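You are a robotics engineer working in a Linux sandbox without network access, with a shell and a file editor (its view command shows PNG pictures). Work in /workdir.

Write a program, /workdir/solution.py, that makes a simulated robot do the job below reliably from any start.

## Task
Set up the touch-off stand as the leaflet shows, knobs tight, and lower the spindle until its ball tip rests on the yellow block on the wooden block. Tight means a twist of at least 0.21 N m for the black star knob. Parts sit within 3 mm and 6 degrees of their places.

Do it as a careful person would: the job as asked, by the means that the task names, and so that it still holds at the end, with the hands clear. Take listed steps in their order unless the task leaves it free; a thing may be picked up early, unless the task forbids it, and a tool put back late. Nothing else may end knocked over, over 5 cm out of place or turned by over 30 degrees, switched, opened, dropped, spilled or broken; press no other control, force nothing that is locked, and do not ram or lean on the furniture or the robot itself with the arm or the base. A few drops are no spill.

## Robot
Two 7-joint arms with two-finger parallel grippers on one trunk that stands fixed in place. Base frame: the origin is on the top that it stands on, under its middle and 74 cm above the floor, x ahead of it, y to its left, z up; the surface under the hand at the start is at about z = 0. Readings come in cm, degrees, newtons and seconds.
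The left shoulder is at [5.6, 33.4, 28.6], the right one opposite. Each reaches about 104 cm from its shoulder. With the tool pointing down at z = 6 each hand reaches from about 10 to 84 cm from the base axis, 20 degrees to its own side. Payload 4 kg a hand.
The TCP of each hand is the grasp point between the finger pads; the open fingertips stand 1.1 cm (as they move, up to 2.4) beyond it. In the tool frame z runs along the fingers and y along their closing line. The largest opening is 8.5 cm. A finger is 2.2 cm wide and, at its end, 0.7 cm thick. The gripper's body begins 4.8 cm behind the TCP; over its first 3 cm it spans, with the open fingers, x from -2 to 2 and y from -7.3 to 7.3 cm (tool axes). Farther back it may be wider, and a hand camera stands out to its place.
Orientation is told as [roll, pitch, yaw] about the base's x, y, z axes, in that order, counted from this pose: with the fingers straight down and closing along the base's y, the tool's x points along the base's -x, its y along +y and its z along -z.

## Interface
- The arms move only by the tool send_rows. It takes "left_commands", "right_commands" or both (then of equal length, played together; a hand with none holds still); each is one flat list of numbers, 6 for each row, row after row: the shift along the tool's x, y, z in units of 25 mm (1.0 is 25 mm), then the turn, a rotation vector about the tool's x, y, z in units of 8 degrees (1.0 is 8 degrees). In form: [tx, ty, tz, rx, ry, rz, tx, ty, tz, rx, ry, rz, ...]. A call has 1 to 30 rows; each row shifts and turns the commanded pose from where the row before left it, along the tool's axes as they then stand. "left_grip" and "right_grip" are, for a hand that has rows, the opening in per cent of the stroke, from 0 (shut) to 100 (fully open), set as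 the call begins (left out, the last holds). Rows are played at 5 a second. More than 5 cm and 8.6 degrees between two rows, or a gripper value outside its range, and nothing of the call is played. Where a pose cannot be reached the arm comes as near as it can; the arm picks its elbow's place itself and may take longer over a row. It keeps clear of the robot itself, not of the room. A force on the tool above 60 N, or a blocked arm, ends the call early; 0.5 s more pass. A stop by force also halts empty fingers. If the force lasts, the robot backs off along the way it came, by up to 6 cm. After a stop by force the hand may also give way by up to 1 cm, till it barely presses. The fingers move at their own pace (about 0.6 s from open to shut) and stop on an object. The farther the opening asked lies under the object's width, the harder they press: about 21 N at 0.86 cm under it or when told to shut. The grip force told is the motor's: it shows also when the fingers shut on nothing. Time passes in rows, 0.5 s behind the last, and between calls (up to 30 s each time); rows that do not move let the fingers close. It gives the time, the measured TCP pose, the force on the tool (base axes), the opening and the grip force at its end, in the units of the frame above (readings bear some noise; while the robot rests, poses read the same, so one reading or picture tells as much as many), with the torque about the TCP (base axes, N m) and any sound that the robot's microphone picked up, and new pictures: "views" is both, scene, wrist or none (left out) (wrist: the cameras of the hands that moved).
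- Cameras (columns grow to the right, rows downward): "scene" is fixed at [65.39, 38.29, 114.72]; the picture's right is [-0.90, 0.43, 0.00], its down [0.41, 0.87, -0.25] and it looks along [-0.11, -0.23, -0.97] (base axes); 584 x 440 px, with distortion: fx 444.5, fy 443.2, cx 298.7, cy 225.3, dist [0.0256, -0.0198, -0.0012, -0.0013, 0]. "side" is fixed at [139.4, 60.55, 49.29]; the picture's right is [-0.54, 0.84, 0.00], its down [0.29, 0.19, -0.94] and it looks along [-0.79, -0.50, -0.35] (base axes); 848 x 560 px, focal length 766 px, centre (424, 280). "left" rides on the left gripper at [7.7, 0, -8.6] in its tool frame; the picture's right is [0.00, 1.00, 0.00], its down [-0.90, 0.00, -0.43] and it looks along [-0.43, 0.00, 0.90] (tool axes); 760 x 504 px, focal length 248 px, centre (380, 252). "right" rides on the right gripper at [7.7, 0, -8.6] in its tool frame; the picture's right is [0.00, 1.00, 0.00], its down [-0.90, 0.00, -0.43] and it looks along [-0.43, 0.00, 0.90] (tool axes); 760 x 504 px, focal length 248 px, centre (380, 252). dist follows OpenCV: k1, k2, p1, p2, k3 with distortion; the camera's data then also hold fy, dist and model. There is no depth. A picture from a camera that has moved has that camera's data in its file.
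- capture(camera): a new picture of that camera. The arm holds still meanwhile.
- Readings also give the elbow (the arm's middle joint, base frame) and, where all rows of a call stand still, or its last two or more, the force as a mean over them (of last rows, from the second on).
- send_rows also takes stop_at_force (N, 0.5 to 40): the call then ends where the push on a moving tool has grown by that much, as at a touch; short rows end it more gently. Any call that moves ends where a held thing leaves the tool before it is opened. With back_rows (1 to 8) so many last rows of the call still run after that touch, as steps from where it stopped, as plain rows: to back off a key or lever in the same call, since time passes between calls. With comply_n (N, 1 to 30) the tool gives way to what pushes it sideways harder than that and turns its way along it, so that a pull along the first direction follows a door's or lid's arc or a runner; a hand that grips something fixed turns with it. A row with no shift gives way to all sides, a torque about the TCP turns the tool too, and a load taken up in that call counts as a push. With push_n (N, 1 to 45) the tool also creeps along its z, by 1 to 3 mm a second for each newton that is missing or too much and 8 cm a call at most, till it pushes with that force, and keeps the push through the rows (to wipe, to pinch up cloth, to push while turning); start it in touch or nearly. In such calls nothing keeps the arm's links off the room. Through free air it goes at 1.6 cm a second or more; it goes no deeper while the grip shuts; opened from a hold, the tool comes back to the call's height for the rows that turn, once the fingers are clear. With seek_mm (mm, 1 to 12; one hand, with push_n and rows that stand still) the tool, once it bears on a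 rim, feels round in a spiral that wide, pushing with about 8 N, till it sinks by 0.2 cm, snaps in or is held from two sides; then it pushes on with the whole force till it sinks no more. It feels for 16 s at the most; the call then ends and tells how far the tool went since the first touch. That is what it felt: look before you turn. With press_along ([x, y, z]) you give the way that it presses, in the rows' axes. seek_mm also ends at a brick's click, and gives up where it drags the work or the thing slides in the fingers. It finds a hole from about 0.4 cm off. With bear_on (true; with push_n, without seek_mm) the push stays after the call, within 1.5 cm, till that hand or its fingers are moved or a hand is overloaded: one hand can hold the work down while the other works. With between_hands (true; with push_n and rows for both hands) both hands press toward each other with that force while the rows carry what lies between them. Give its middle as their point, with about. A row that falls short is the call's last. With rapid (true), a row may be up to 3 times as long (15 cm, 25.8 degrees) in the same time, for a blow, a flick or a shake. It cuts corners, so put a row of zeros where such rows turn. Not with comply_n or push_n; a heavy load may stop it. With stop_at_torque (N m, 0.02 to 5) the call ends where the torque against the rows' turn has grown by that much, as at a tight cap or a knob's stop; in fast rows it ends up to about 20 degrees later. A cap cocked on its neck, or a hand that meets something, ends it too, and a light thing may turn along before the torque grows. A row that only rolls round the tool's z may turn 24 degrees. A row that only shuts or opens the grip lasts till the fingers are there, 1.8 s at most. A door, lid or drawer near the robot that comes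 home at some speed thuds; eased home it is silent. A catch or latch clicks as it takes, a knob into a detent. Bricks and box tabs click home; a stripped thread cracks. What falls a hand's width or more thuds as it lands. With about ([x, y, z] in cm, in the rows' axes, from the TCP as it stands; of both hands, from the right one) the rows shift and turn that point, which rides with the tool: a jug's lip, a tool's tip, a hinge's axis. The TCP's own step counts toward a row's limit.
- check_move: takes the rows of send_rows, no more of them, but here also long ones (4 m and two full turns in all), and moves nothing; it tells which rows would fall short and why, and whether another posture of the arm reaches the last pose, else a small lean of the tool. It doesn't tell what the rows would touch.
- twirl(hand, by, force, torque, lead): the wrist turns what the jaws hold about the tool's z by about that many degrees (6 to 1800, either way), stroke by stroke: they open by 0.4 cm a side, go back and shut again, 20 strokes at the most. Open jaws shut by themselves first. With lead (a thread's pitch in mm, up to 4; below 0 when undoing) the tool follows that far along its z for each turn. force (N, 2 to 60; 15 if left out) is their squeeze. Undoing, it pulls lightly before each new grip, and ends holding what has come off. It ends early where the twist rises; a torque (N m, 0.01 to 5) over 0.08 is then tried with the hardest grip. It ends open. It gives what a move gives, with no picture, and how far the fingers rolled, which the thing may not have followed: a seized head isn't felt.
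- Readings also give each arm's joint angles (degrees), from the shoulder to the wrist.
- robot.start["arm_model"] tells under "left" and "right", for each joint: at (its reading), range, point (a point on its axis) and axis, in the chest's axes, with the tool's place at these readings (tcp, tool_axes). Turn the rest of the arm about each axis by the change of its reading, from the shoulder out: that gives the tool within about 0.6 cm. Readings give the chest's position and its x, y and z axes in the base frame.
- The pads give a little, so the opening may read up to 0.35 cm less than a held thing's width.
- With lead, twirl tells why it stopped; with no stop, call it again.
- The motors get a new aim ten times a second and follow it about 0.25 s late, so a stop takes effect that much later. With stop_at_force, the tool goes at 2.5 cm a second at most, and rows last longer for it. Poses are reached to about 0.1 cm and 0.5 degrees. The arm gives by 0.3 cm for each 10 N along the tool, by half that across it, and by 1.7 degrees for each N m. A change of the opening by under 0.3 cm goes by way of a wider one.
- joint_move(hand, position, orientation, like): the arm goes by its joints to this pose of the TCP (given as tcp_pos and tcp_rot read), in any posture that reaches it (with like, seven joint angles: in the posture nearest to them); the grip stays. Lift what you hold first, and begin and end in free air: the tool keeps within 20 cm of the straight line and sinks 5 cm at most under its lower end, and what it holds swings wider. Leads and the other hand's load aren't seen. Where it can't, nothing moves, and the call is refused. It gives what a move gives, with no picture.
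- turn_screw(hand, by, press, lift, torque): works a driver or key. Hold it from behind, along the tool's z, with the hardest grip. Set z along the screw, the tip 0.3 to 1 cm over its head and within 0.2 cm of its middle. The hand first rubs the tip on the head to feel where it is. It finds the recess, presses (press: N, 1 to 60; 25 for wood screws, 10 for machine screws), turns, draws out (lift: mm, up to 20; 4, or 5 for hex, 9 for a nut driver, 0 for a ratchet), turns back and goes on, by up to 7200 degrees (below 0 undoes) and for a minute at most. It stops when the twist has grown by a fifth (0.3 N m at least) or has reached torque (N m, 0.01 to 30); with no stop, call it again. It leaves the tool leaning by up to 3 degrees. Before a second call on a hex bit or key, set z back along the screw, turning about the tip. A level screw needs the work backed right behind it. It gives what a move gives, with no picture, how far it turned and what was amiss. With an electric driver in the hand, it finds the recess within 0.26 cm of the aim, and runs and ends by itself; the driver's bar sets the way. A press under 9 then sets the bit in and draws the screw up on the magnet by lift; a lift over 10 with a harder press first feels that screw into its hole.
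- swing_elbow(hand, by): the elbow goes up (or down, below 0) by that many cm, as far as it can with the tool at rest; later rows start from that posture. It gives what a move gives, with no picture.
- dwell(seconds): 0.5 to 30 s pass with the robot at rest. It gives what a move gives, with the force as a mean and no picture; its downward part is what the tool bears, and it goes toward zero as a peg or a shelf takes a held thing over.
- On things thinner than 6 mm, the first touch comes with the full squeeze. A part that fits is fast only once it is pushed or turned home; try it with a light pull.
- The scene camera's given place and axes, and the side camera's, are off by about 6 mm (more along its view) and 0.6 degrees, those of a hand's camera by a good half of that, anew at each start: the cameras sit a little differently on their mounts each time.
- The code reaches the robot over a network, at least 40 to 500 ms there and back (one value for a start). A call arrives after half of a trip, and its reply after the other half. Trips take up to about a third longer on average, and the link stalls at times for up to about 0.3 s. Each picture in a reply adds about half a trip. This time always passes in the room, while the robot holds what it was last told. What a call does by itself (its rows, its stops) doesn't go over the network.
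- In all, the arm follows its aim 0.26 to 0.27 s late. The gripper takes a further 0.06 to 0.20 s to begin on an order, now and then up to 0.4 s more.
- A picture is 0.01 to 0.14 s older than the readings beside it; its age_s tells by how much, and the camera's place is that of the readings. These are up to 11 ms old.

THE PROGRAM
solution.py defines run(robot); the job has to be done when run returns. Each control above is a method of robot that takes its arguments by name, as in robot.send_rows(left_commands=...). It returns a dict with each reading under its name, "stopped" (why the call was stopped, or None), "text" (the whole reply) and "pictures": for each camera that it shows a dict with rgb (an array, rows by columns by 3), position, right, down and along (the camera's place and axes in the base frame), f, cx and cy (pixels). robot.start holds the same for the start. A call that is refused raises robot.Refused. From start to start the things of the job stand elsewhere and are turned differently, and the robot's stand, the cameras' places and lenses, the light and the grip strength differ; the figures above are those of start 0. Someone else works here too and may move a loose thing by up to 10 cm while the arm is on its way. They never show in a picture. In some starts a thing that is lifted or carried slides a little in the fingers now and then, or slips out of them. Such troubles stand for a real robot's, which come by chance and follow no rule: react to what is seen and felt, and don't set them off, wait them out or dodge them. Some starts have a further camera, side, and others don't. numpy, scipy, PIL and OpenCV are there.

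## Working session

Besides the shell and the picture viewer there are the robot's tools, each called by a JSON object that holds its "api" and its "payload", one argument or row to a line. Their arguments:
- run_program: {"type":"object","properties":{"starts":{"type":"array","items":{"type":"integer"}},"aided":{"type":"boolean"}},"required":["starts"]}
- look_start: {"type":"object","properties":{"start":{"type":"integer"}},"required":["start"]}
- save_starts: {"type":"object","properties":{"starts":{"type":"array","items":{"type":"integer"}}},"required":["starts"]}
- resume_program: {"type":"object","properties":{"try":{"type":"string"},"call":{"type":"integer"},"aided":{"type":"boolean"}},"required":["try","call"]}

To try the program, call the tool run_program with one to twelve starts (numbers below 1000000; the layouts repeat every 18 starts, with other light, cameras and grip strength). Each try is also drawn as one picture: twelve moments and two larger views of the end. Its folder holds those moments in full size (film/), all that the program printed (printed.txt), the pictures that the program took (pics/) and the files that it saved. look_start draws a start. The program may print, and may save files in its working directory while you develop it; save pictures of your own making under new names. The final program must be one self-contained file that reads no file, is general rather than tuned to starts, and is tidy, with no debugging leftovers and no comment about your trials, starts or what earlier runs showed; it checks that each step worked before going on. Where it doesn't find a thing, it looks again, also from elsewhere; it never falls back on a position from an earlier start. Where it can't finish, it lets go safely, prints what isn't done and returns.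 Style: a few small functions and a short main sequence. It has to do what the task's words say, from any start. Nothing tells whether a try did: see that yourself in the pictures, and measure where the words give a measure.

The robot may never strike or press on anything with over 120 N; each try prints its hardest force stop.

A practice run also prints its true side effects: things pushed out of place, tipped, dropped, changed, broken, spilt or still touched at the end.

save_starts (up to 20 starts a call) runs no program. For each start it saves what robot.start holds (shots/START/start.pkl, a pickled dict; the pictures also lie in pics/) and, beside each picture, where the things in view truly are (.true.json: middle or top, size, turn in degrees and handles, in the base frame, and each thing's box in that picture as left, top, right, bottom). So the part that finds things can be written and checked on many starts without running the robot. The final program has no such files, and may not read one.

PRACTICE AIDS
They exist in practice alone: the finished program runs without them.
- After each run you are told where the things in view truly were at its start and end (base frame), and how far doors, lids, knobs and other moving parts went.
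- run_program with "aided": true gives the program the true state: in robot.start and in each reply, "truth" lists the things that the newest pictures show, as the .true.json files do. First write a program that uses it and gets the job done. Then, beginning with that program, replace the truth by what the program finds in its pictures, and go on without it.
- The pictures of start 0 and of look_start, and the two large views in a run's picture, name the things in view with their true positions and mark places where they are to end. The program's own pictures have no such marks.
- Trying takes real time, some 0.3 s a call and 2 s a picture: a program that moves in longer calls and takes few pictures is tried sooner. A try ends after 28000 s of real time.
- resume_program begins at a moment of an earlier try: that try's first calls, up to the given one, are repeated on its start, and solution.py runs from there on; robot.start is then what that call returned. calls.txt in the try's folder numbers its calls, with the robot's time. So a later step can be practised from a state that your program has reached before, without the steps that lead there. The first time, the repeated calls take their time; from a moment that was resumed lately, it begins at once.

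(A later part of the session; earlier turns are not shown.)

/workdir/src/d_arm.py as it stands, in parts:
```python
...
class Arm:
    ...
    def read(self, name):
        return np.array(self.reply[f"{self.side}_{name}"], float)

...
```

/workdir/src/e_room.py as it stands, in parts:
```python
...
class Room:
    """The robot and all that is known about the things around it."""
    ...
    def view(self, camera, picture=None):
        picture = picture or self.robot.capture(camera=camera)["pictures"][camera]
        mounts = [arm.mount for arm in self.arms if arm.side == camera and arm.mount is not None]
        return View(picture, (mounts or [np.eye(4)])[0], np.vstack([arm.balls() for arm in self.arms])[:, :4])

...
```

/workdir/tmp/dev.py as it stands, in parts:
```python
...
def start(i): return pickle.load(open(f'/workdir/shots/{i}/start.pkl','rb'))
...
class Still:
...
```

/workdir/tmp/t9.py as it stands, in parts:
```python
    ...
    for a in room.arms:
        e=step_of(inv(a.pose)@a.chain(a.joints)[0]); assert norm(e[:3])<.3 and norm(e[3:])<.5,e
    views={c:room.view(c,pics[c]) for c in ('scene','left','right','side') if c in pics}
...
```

```bash
cd /workdir; sed -i 's/assert norm(e\[:3\])<.3/assert norm(e[:3])<2.3/' tmp/t9.py; (python tmp/t9.py 0 1 > tmp/o1.txt 2>&1 & python tmp/t9.py 8 9 > tmp/o2.txt 2>&1; wait); cat tmp/o1.txt tmp/o2.txt
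```

```text
0 stand [ 1.9  0.4  0.   0.   0.  -1. ] table [-14. -44. 119.  43.] 2.0
    leaflet     WRONG 10s sc:0.46[X [75, -34, 12]] sc:0.44[X [49, -12, 12]] sc:0.70[X [93, -32, 12]] sc:0.61[X [92, -32, 12]] le:0.39[X [46, 0, 12]] le:0.34[X [34, 41, 12]] le:0.32[X [47, -8, 12]] ri:0.34[X [44, -33, 12]] ri:0.55(0.7) ri:0.33[X [40, -30, 12]] si:0.37[X [80, -28, 12]] si:0.32[X [61, -6, 12]] si:0.37[X [1, -4, 12]] si:0.21[X [67, -2, 12]]
    wooden bloc ok 23s sc:0.82(1.3) le:0.83(0.9) le:0.74[ANG180] le:0.48[X [62, 24, 6]] le:0.46[ANG90] le:0.74[ANG180] ri:0.63(0.6) ri:0.57[ANG180] ri:0.59(0.5) ri:0.44[ANG90] ri:0.49[ANG180] si:0.88(0.8) si:0.55[ANG90] si:0.66[ANG180] si:0.88(0.8) si:0.90(0.8) si:0.56[ANG90] si:0.66[ANG180]
    yellow bloc ok 41s sc:0.66[ANG90] sc:0.62[ANG90] sc:0.80[ANG180] sc:0.40[X [28, -2, 2]] sc:0.40[X [29, -3, 3]] sc:0.49[X [28, -3, 1]] sc:0.45[X [37, -34, 2]] sc:0.43[X [38, -34, 3]] sc:0.42[X [37, -35, 1]] sc:0.43[X [29, -2, 2]] sc:0.47[X [29, -2, 3]] sc:0.46[X [28, -3, 1]] le:0.63[ANG90] le:0.84[ANG180] le:0.39[X [29, -2, 1]] le:0.39[X [30, -2, 2]] le:0.47[X [30, -1, 3]] le:0.49[X [30, -1, 1]] le:0.42[X [61, -32, 2]] le:0.36[X [62, -32, 3]] le:0.38[X [63, -33, 1]] le:0.80(0.9) le:0.53[ANG90] le:0.69[ANG180] le:0.49[X [53, 16, 4]] ri:0.67(0.8) ri:0.57[ANG90] ri:0.62[ANG90] ri:0.84[ANG180] ri:0.52[X [55, -30, 2]] ri:0.54[X [54, -29, 3]] ri:0.57[ANG90] ri:0.62[ANG90] ri:0.79[ANG180] ri:0.67(0.9) ri:0.56[ANG90] ri:0.56[ANG180] ri:0.26[X [53, 13, 3]] ri:0.30[X [52, 13, 3]] si:0.70[X [27, -3, 1]] si:0.73[X [28, -2, 1]] si:0.92(0.4) si:0.66[ANG90] si:0.87[ANG180] si:0.70[X [27, -3, 1]] si:0.61[X [29, -2, 2]] si:0.70[X [28, -3, 1]] si:0.45[X [27, -44, 1]] si:0.50[X [29, -43, 2]] si:0.41[X [29, -43, 3]] si:0.47[X [28, -44, 1]]
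    bridge      ok 11s sc:0.86(1.4) sc:0.90(1.5) sc:0.47[X [38, -13, 1]] sc:0.47[X [38, -13, 1]] le:0.66(1.3) le:0.35[X [41, -14, 1]] le:0.62(1.2) le:0.33[X [41, -14, 1]] ri:0.92(0.5) ri:0.91(0.5) ri:0.45[X [42, -12, 1]] si:0.98(0.3) si:0.98(0.3) si:0.41[X [30, -18, 1]]
    bushing     ok 29s sc:0.71(2.4) sc:0.61[ANG180] sc:0.48[X [38, -33, 2]] sc:0.52[X [38, -34, 2]] sc:0.39[X [40, -13, 2]] sc:0.42[X [40, -11, 2]] sc:0.45[X [38, -12, 2]] sc:0.38[X [53, -24, 2]] sc:0.39[X [52, -25, 2]] sc:0.32[X [52, -28, 2]] le:0.92(0.9) le:0.63[ANG180] le:0.35[X [63, -32, 2]] le:0.38[X [61, -31, 2]] le:0.32[X [62, -33, 2]] le:0.91(0.9) le:0.54[ANG80] le:0.37[X [41, -11, 2]] le:0.41[X [41, -11, 2]] le:0.37[X [41, -12, 2]] ri:0.50[X [54, -29, 2]] ri:0.37[X [55, -30, 2]] ri:0.43[X [90, 15, 2]] ri:0.37[X [91, 15, 2]] ri:0.50[X [54, -29, 2]] ri:0.25[X [53, 12, 3]] si:0.87(1.5) si:0.69[ANG180] si:0.84(1.6) si:0.65[ANG80] si:0.66[ANG180] si:0.40[X [27, -44, 2]] si:0.53[X [30, -42, 2]] si:0.41[X [28, -45, 2]] si:0.80(1.8) si:0.64[ANG180] si:0.64[X [34, 1, 4]]
    spindle     MISS 9s sc:0.27[X [27, -17, 2]] sc:0.38[X [60, 5, 3]] le:0.20[X [30, -29, 2]] ri:0.32[X [31, -37, 2]] si:0.40[X [62, -43, 2]]
    first knob  ok 24s sc:0.57[X [14, -28, 1]] sc:0.31[X [86, 43, 1]] sc:0.32[X [81, 43, 1]] sc:0.51[X [59, -7, 1]] sc:0.62[X [59, -7, 2]] sc:0.36[X [61, 5, 3]] le:0.20[X [106, 39, 2]] le:0.20[X [106, 17, 2]] le:0.19[X [107, 37, 2]] le:0.21[X [105, 41, 2]] le:0.34[X [59, 4, 3]] le:0.29[X [59, 4, 3]] ri:0.26[X [118, 34, 2]] ri:0.23[X [114, 34, 1]] ri:0.24[X [115, 35, 2]] ri:0.38[X [18, -43, 1]] ri:0.38[X [19, -44, 2]] ri:0.41[X [21, -44, 1]] ri:0.38[X [20, -44, 2]] ri:0.42[X [37, 4, 3]] si:0.35[X [55, -42, 2]] si:0.66(2.1) si:0.56[X [59, -8, 2]] si:0.34[X [59, -43, 2]]
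    second knob WRONG 25s sc:0.56[X [14, -28, 1]] sc:0.31[X [86, 43, 1]] sc:0.32[X [81, 43, 1]] sc:0.51[X [59, -7, 1]] sc:0.60[X [59, -7, 2]] sc:0.38[X [61, 5, 3]] le:0.20[X [106, 39, 2]] le:0.20[X [106, 18, 2]] le:0.21[X [108, 37, 2]] le:0.20[X [105, 41, 2]] le:0.34[X [59, 4, 3]] le:0.30[X [59, 4, 3]] ri:0.27[X [118, 34, 2]] ri:0.23[X [114, 34, 1]] ri:0.24[X [115, 34, 2]] ri:0.40[X [18, -43, 1]] ri:0.40[X [19, -44, 2]] ri:0.41[X [20, -43, 1]] ri:0.39[X [20, -44, 2]] ri:0.42[X [37, 4, 3]] si:0.34[X [55, -43, 2]] si:0.57[X [58, -8, 2]] si:0.35[X [59, -43, 2]] si:0.42[X [53, -43, 2]]
1 stand [0.2 0.1 0.  0.  0.  0.1] table [-14. -43. 119.  43.] 2.7
    leaflet     WRONG 10s sc:0.45[X [91, -33, 12]] sc:0.55[X [52, -9, 12]] sc:0.35[X [20, -33, 12]] sc:0.35[X [108, -8, 12]] le:0.15[X [89, -19, 12]] le:0.23[X [111, -37, 12]] le:0.55[X [43, 52, 12]] ri:0.39[X [35, -32, 12]] ri:0.21[X [46, -29, 12]] ri:0.35[X [58, 26, 12]] ri:0.29[X [49, -28, 12]] si:0.25[X [78, -23, 12]] si:0.36[X [22, -27, 12]] si:0.37[X [1, -28, 12]]
    wooden bloc ok 19s le:0.69(0.4) le:0.51[ANG90] le:0.63[ANG180] le:0.67(0.4) le:0.51[ANG90] le:0.58[ANG180] le:0.45[ANG90] ri:0.61(1.0) ri:0.61[ANG180] ri:0.68(0.6) ri:0.45[ANG90] ri:0.61[ANG180] si:0.80(0.4) si:0.47[ANG90] si:0.68[ANG180] si:0.80(0.4) si:0.34[X [66, 22, 2]]
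    yellow bloc ok 35s sc:0.59[ANG90] sc:0.57[ANG90] sc:0.71[ANG180] sc:0.43[X [20, -13, 1]] sc:0.44[X [19, -13, 2]] sc:0.52[X [19, -12, 3]] sc:0.53[X [20, -12, 1]] sc:0.46[X [20, -11, 2]] sc:0.47[X [19, -12, 3]] sc:0.54[X [20, -12, 1]] sc:0.47[ANG90] sc:0.55[ANG90] le:0.72[ANG90] le:0.85[ANG180] le:0.66[ANG90] le:0.52[X [81, 28, 3]] le:0.86[ANG180] le:0.72(0.2) le:0.55[ANG90] le:0.64[ANG180] ri:0.63[X [61, -33, 2]] ri:0.52[X [61, -34, 1]] ri:0.35[X [55, -42, 1]] ri:0.33[X [57, -41, 2]] ri:0.34[X [56, -41, 3]] ri:0.63[X [61, -33, 2]] ri:0.45[X [60, -33, 3]] ri:0.55[X [61, -34, 1]] ri:0.32[X [69, -20, 2]] ri:0.33[X [68, -20, 3]] si:0.91(0.3) si:0.61[ANG90] si:0.79[ANG180] si:0.66[X [18, -12, 1]] si:0.67[X [19, -12, 1]] si:0.63[X [18, -12, 1]] si:0.64[X [21, -11, 2]] si:0.66[X [19, -12, 1]] si:0.64[X [21, -11, 2]] si:0.72[X [20, -11, 1]]
    bridge      ok 4s sc:0.91(0.4) sc:0.90(0.4) ri:0.25[X [39, -40, 1]] si:0.96(0.2) si:0.96(0.2)
    bushing     ok 22s sc:0.85(0.9) sc:0.72[ANG180] sc:0.57[ANG80] sc:0.32[X [63, -26, 2]] sc:0.36[X [62, -23, 2]] sc:0.56[ANG80] le:0.46(0.2) le:0.48[ANG80] le:0.44[X [47, 14, 4]] ri:0.44[X [61, -33, 2]] ri:0.49[X [61, -33, 2]] ri:0.46[X [62, -34, 2]] ri:0.31[X [57, -40, 2]] ri:0.34[X [57, -41, 2]] ri:0.34[X [57, -44, 2]] ri:0.49[X [60, -33, 2]] ri:0.43[X [62, -33, 2]] ri:0.50[X [62, -33, 2]] ri:0.47[X [62, -34, 2]] si:0.88(1.2) si:0.70[ANG180] si:0.89(1.0) si:0.68[ANG180] si:0.61[ANG80] si:0.62(2.4) si:0.58[X [18, -13, 2]]
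    spindle     WRONG 12s sc:0.42[X [84, -40, 2]] sc:0.29[X [39, -40, 2]] sc:0.42[ANG178] le:0.33[X [104, 23, 2]] le:0.29[X [105, 41, 2]] le:0.32[X [107, 1, 2]] le:0.28[X [98, 1, 2]] le:0.74[ANG178] ri:0.34[X [97, -40, 2]] si:0.35[X [54, -41, 2]] si:0.36[X [79, -43, 2]] si:0.31[X [67, -42, 2]] si:0.37[X [74, -20, 2]] si:0.49[ANG143]
    first knob  ok 17s sc:0.69(0.7) sc:0.66(0.9) sc:0.42[X [49, -31, 1]] le:0.22[X [104, 20, 1]] le:0.28[X [105, 20, 2]] le:0.23[X [105, 41, 2]] le:0.20[X [104, 25, 2]] le:0.24[X [107, 2, 2]] ri:0.25[X [107, 22, 2]] ri:0.18[X [103, 22, 1]] ri:0.18[X [101, 22, 1]] ri:0.21[X [100, 23, 2]] ri:0.25[X [111, 28, 2]] ri:0.31[X [38, 13, 3]] si:0.30[X [61, -43, 2]] si:0.34[X [60, -43, 2]] si:0.42[X [71, -22, 2]] si:0.33[X [66, -42, 2]] si:0.40[X [39, 16, 3]]
    second knob ok 17s sc:0.65(0.9) sc:0.41[X [49, -31, 1]] sc:0.42[X [50, -30, 1]] le:0.22[X [104, 20, 1]] le:0.27[X [105, 20, 2]] le:0.22[X [105, 40, 2]] le:0.20[X [104, 25, 2]] le:0.25[X [107, 2, 2]] ri:0.25[X [107, 22, 2]] ri:0.18[X [103, 22, 1]] ri:0.18[X [101, 22, 1]] ri:0.21[X [100, 23, 2]] ri:0.25[X [111, 28, 2]] ri:0.31[X [38, 13, 3]] si:0.32[X [61, -43, 2]] si:0.36[X [60, -43, 2]] si:0.41[X [71, -22, 2]] si:0.34[X [66, -42, 2]] si:0.40[X [39, 16, 3]]
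8 stand [-0.3  0.1  0.   0.   0.  -0.9] table [ -8. -42. 124.  43.] 2.0
    leaflet     WRONG 10s sc:0.22[X [91, 24, 12]] sc:0.56[X [108, 27, 12]] sc:0.54[X [37, 26, 12]] sc:0.21[X [54, 5, 12]] le:0.31[X [57, 15, 12]] le:0.20[X [38, 37, 12]] le:0.41[X [60, 22, 12]] ri:0.17[X [42, 5, 12]] ri:0.32[X [49, -53, 12]] ri:0.25[X [72, 28, 12]] si:0.37[X [23, 30, 12]] si:0.23[ANG96] si:0.21[X [3, 6, 12]] si:0.29[X [29, 6, 12]]
    wooden bloc ok 23s sc:0.85(0.5) sc:0.38[X [48, 14, 3]] le:0.57(0.9) le:0.48[ANG90] le:0.50[ANG180] le:0.57(0.9) le:0.46[ANG90] le:0.48[ANG180] ri:0.81(1.0) ri:0.81(1.0) ri:0.50[X [64, -22, 6]] ri:0.54[ANG90] ri:0.71[ANG180] si:0.89(0.5) si:0.56[ANG90] si:0.63[ANG180] si:0.88(0.5) si:0.86(0.5) si:0.57[ANG90] si:0.61[ANG180]
    yellow bloc WRONG 37s sc:0.62[ANG90] sc:0.77[ANG180] sc:0.39[X [71, 35, 1]] sc:0.41[X [71, 35, 2]] sc:0.40[X [71, 35, 3]] sc:0.37[X [72, 36, 1]] sc:0.43[X [92, -6, 1]] sc:0.45[X [92, -6, 2]] sc:0.45[X [92, -6, 3]] sc:0.48[X [92, -7, 1]] sc:0.41[X [59, 25, 2]] sc:0.42[X [59, 25, 3]] sc:0.33[X [59, 26, 1]] le:0.88(0.7) le:0.74[ANG90] le:0.91[ANG180] le:0.59[X [93, -6, 1]] le:0.58[X [92, -6, 2]] le:0.53[X [91, -6, 3]] le:0.71[X [93, -6, 1]] le:0.61[X [93, -6, 1]] le:0.61[X [92, -6, 2]] le:0.69[X [93, -6, 1]] le:0.40[X [69, 19, 2]] le:0.30[X [69, 19, 3]] ri:0.62[X [95, -6, 1]] ri:0.61[X [94, -6, 2]] ri:0.73[X [95, -6, 1]] ri:0.92[ANG180] ri:0.62[X [94, -6, 2]] ri:0.58[X [92, -6, 3]] ri:0.70[X [94, -6, 1]] ri:0.46[X [70, 29, 2]] ri:0.40[X [69, 29, 3]] ri:0.36[X [70, 30, 1]] ri:0.39[X [64, -14, 3]] si:0.86(1.3) si:0.82[ANG180] si:0.67[X [92, -7, 1]] si:0.63[X [26, -20, 2]] si:0.83[ANG180] si:0.84(1.3) si:0.68[ANG180]
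    bridge      ok 10s sc:0.90(0.5) sc:0.90(0.4) sc:0.53[X [73, 11, 1]] le:0.89(0.7) le:0.89(0.7) le:0.39[X [77, 11, 1]] le:0.39[X [77, 11, 1]] ri:0.75(0.3) ri:0.85(0.2) si:0.92(1.0) si:0.93(1.0) si:0.36[X [70, 14, 1]] si:0.36[X [66, 16, 1]]
    bushing     ok 28s sc:0.82(0.7) sc:0.68[ANG180] sc:0.49[X [71, 33, 2]] sc:0.49[X [71, 34, 2]] sc:0.38[X [72, 37, 2]] sc:0.38[X [58, 24, 2]] sc:0.32[X [59, 25, 2]] sc:0.31[X [58, 28, 2]] sc:0.41[X [72, 10, 2]] sc:0.44[X [73, 8, 2]] sc:0.45[X [72, 10, 2]] le:0.72(0.5) le:0.64[ANG80] le:0.70[ANG180] le:0.64[ANG80] le:0.71(0.5) le:0.66[ANG180] le:0.34[X [24, -17, 2]] ri:0.77(1.6) ri:0.66[ANG80] ri:0.75[ANG180] ri:0.76(1.8) ri:0.67[ANG80] ri:0.37[X [70, 30, 2]] ri:0.50[X [70, 29, 2]] ri:0.34[X [70, 31, 2]] ri:0.65[ANG180] si:0.91(0.7) si:0.60[ANG80] si:0.69[ANG180] si:0.91(0.7) si:0.64[ANG80] si:0.37[X [29, 43, 2]] si:0.36[X [31, 42, 2]] si:0.30[X [30, 43, 2]] si:0.67[ANG180]
    spindle     MISS 9s le:0.28[X [90, 11, 2]] le:0.32[X [105, 42, 2]] le:0.40[X [55, 29, 2]] le:0.38[X [47, -9, 3]] ri:0.32[X [54, 44, 2]] si:0.33[X [-7, 12, 2]]
    first knob  ok 26s sc:0.54[X [67, 4, 1]] sc:0.60(0.5) sc:0.37[X [38, 43, 1]] sc:0.38[X [38, 43, 2]] sc:0.39[X [71, -15, 3]] le:0.27[X [112, -27, 2]] le:0.22[X [109, 1, 1]] le:0.26[X [110, -2, 2]] le:0.25[X [111, -30, 2]] le:0.19[X [106, -28, 2]] le:0.31[X [70, -7, 3]] le:0.53[X [70, -7, 3]] ri:0.30[X [97, 17, 1]] ri:0.35[X [98, 17, 2]] ri:0.39[X [99, 18, 2]] ri:0.24[X [93, 16, 1]] ri:0.30[X [94, 16, 2]] ri:0.32[X [116, 27, 2]] ri:0.33[X [71, -14, 3]] ri:0.34[X [71, -15, 3]] si:0.44[X [-8, -23, 2]] si:0.36[X [-8, -15, 2]] si:0.30[X [-7, -42, 2]] si:0.41[X [-7, -11, 2]]
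    second knob WRONG 26s sc:0.56[X [67, 4, 1]] sc:0.39[X [38, 43, 1]] sc:0.37[X [38, 43, 2]] sc:0.41[ANG91] sc:0.48(0.2) sc:0.39[X [72, -15, 3]] sc:0.40[X [72, -15, 3]] le:0.27[X [112, -27, 2]] le:0.22[X [109, 1, 1]] le:0.24[X [110, -1, 2]] le:0.25[X [111, -30, 2]] le:0.20[X [106, -27, 2]] le:0.30[X [70, -7, 3]] le:0.55[X [70, -7, 3]] ri:0.32[X [98, 17, 1]] ri:0.36[X [98, 18, 2]] ri:0.43[X [99, 18, 2]] ri:0.25[X [93, 16, 1]] ri:0.30[X [94, 16, 2]] ri:0.30[X [116, 26, 2]] ri:0.32[X [71, -14, 3]] ri:0.30[X [71, -15, 3]] si:0.44[X [-8, -23, 2]] si:0.38[X [-8, -15, 2]] si:0.30[X [-7, -42, 2]] si:0.40[X [-7, -11, 2]]
9 stand [ 0.2 -0.7  0.   0.   0.  -0.8] table [ -8. -67.  77.  74.] 1.6
    leaflet     WRONG 9s sc:0.44[X [57, 18, 12]] sc:0.39[ANG104] sc:0.22[X [54, 6, 12]] sc:0.38[X [59, 18, 12]] le:0.46[X [65, 41, 12]] le:0.18[X [63, -6, 12]] ri:0.12[X [53, -60, 12]] ri:0.00[X [64, 51, 12]] si:0.40[X [67, -30, 12]] si:0.20[X [68, -72, 12]]
    wooden bloc ok 25s sc:0.82(0.3) sc:0.58[X [35, 52, 6]] sc:0.48[X [35, 52, 6]] le:0.80(0.3) ri:0.92(0.6) ri:0.58[ANG90] ri:0.74[ANG180] ri:0.92(0.6) ri:0.57[ANG90] ri:0.74[ANG180] ri:0.92(0.6) ri:0.57[ANG90] ri:0.72[ANG180] si:0.84(1.1) si:0.57[ANG90] si:0.84(1.1) si:0.84(1.1) si:0.82(1.1) si:0.54[ANG90] si:0.66[ANG180]
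    yellow bloc WRONG 41s sc:0.46[X [70, -3, 2]] sc:0.48[X [69, -3, 3]] sc:0.40[X [71, -4, 1]] sc:0.36[X [9, -5, 1]] sc:0.33[X [9, -6, 2]] sc:0.33[X [10, -5, 3]] sc:0.31[X [9, -5, 1]] sc:0.43[X [56, 10, 2]] sc:0.40[X [57, 10, 3]] sc:0.41[X [48, -4, 2]] sc:0.40[X [48, -4, 3]] sc:0.37[X [49, -4, 1]] le:0.44[X [76, -21, 1]] le:0.54[X [75, -19, 2]] le:0.45[X [75, -19, 3]] le:0.43[X [76, -20, 1]] le:0.32[X [59, 5, 2]] le:0.35[X [58, 6, 3]] le:0.23[X [60, 5, 1]] le:0.43[X [19, 44, 3]] le:0.53[X [75, -19, 2]] le:0.44[X [75, -19, 3]] le:0.46[X [76, -20, 1]] le:0.32[X [22, 3, 3]] le:0.27[X [22, 4, 4]] ri:0.56(0.5) ri:0.48[ANG90] ri:0.39[ANG90] ri:0.51[ANG180] ri:0.44[X [61, 16, 1]] ri:0.51[X [61, 16, 2]] ri:0.53[X [60, 16, 3]] ri:0.47[X [61, 16, 1]] ri:0.40[X [68, 12, 2]] ri:0.39[X [66, 12, 3]] ri:0.44[X [49, -3, 2]] ri:0.40[X [49, -4, 1]] ri:0.32[X [21, 7, 3]] ri:0.32[X [21, 8, 4]] si:0.52[X [43, -69, 2]] si:0.46[X [44, -69, 3]] si:0.46[X [43, -67, 1]] si:0.80[ANG180] si:0.60[X [8, -5, 2]] si:0.71[X [8, -7, 1]] si:0.64[X [7, -8, 1]] si:0.63[X [7, -8, 1]]
    bridge      ok 10s sc:0.87(0.6) sc:0.88(0.5) sc:0.39[X [48, 6, 1]] le:0.72(0.5) le:0.77(0.2) le:0.34[X [51, -6, 1]] le:0.32[X [51, -6, 1]] ri:0.97(0.2) ri:0.97(0.2) ri:0.47[X [50, -4, 1]] ri:0.41[X [50, -4, 1]] si:0.84(1.5) si:0.84(1.6) si:0.84(1.6)
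    bushing     ok 29s sc:0.53[X [69, -3, 2]] sc:0.74(1.0) sc:0.56[ANG180] sc:0.35[X [56, 9, 2]] sc:0.32[X [57, 10, 2]] sc:0.31[X [60, 10, 2]] sc:0.40[X [49, -5, 2]] sc:0.46[X [48, -4, 2]] le:0.47[X [75, -20, 2]] le:0.50[X [74, -19, 2]] le:0.47[X [75, -20, 2]] le:0.47[X [75, -20, 2]] le:0.58[X [75, -19, 2]] le:0.48[X [75, -20, 2]] le:0.32[X [57, 5, 2]] le:0.32[X [58, 5, 2]] le:0.46[X [75, -20, 2]] le:0.50[X [74, -19, 2]] le:0.45[X [75, -20, 2]] ri:0.54[X [61, 16, 2]] ri:0.40[X [50, -2, 2]] ri:0.43[X [48, -4, 2]] ri:0.41[X [50, -3, 2]] ri:0.38[X [66, 10, 2]] ri:0.36[X [67, 12, 2]] ri:0.45[X [47, 16, 2]] ri:0.42[X [46, 18, 2]] ri:0.22[X [23, 3, 3]] si:0.42[X [43, -70, 2]] si:0.50[X [42, -67, 2]] si:0.41[X [44, -70, 2]] si:0.42[X [43, -66, 2]] si:0.86(2.6) si:0.69[ANG180] si:0.87(2.6) si:0.69[ANG180]
    spindle     WRONG 9s sc:0.37[X [46, 9, 2]] sc:0.46[X [45, 25, 2]] sc:0.33[X [28, 17, 3]] le:0.27[X [55, -17, 2]] le:0.25[X [64, -27, 2]] le:0.41[X [46, 26, 2]] le:0.33[X [46, 10, 2]] le:0.30[X [30, -2, 3]] ri:0.32[X [56, -66, 2]] ri:0.16[X [62, -66, 2]] si:0.48[X [17, -68, 2]] si:0.41[X [27, -67, 2]] si:0.51[X [48, -70, 2]] si:0.51[X [36, -68, 2]]
    first knob  ok 18s sc:0.26[X [38, -66, 1]] sc:0.26[X [37, -67, 2]] sc:0.27[X [43, -66, 1]] sc:0.33[X [43, -67, 2]] sc:0.62[X [34, 5, 1]] sc:0.47[X [39, 0, 1]] sc:0.43[X [39, -1, 2]] sc:0.31[X [29, 17, 3]] le:0.45[X [39, 1, 1]] le:0.40[X [40, 0, 2]] le:0.51[X [35, 6, 1]] le:0.61(0.8) le:0.46(0.8) ri:0.69(0.3) ri:0.54(0.3) ri:0.49[X [35, 6, 1]] ri:0.50[X [39, 0, 1]] ri:0.37[X [40, 0, 2]] ri:0.26[X [27, -1, 3]] si:0.44[X [22, -68, 2]] si:0.31[X [26, -67, 2]] si:0.33[X [31, -67, 2]] si:0.40[X [33, -68, 2]] si:0.42[X [29, -7, 3]]
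    second knob WRONG 15s sc:0.25[X [38, -66, 1]] sc:0.24[X [37, -67, 2]] sc:0.26[X [43, -66, 1]] sc:0.34[X [43, -67, 2]] sc:0.61[X [34, 5, 1]] sc:0.47[X [39, 0, 1]] sc:0.42[X [39, -1, 2]] sc:0.29[X [29, 16, 3]] le:0.45[X [39, 1, 1]] le:0.41[X [40, 0, 2]] le:0.51[X [35, 6, 1]] le:0.46(0.8) ri:0.58(0.3) ri:0.51[X [35, 6, 1]] ri:0.50[X [39, 0, 1]] ri:0.36[X [40, 0, 2]] ri:0.37[X [62, -23, 1]] ri:0.25[X [27, -1, 3]] si:0.46[X [22, -68, 2]] si:0.30[X [26, -67, 2]] si:0.34[X [31, -67, 2]] si:0.40[X [33, -68, 2]]
```

```bash
cd /workdir; cat > tmp/t11.py <<'E'
exec(open('/workdir/tmp/dev.py').read())
PAL={'table':(0,120,0),'blue':(0,0,255),'yellow':(255,255,0),'wood':(200,110,0),'red':(255,0,0),'plate':(140,60,110),'cream':(220,220,160),'steel':(0,200,200),'black':(90,0,200),'white':(255,255,255)}
def cmap(v):
    L=np.array([v.likeness[c]*(0.9 if c=='steel' else 1) for c in PAL]); im=np.array(list(PAL.values()))[L.argmax(0)]*L.max(0)[...,None]
    return (im*(0.3+0.7*v.clear[...,None])).astype(np.uint8)
if __name__=='__main__':
  rows=[]
  for a in sys.argv[1:]:
    i,c=a.split(':'); room=Room(Still(int(i))); v=room.view(c,room.robot.start['pictures'][c])
    im=np.hstack([v.rgb.astype(np.uint8),cmap(v)]); rows.append(cv2.resize(im,(1400,int(im.shape[0]*1400/im.shape[1]))))
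  cv2.imwrite('/workdir/tmp/a.png',np.vstack(rows)[...,::-1])
E
python tmp/t11.py 8:scene 8:left 9:right
```

```text
(no output)
```

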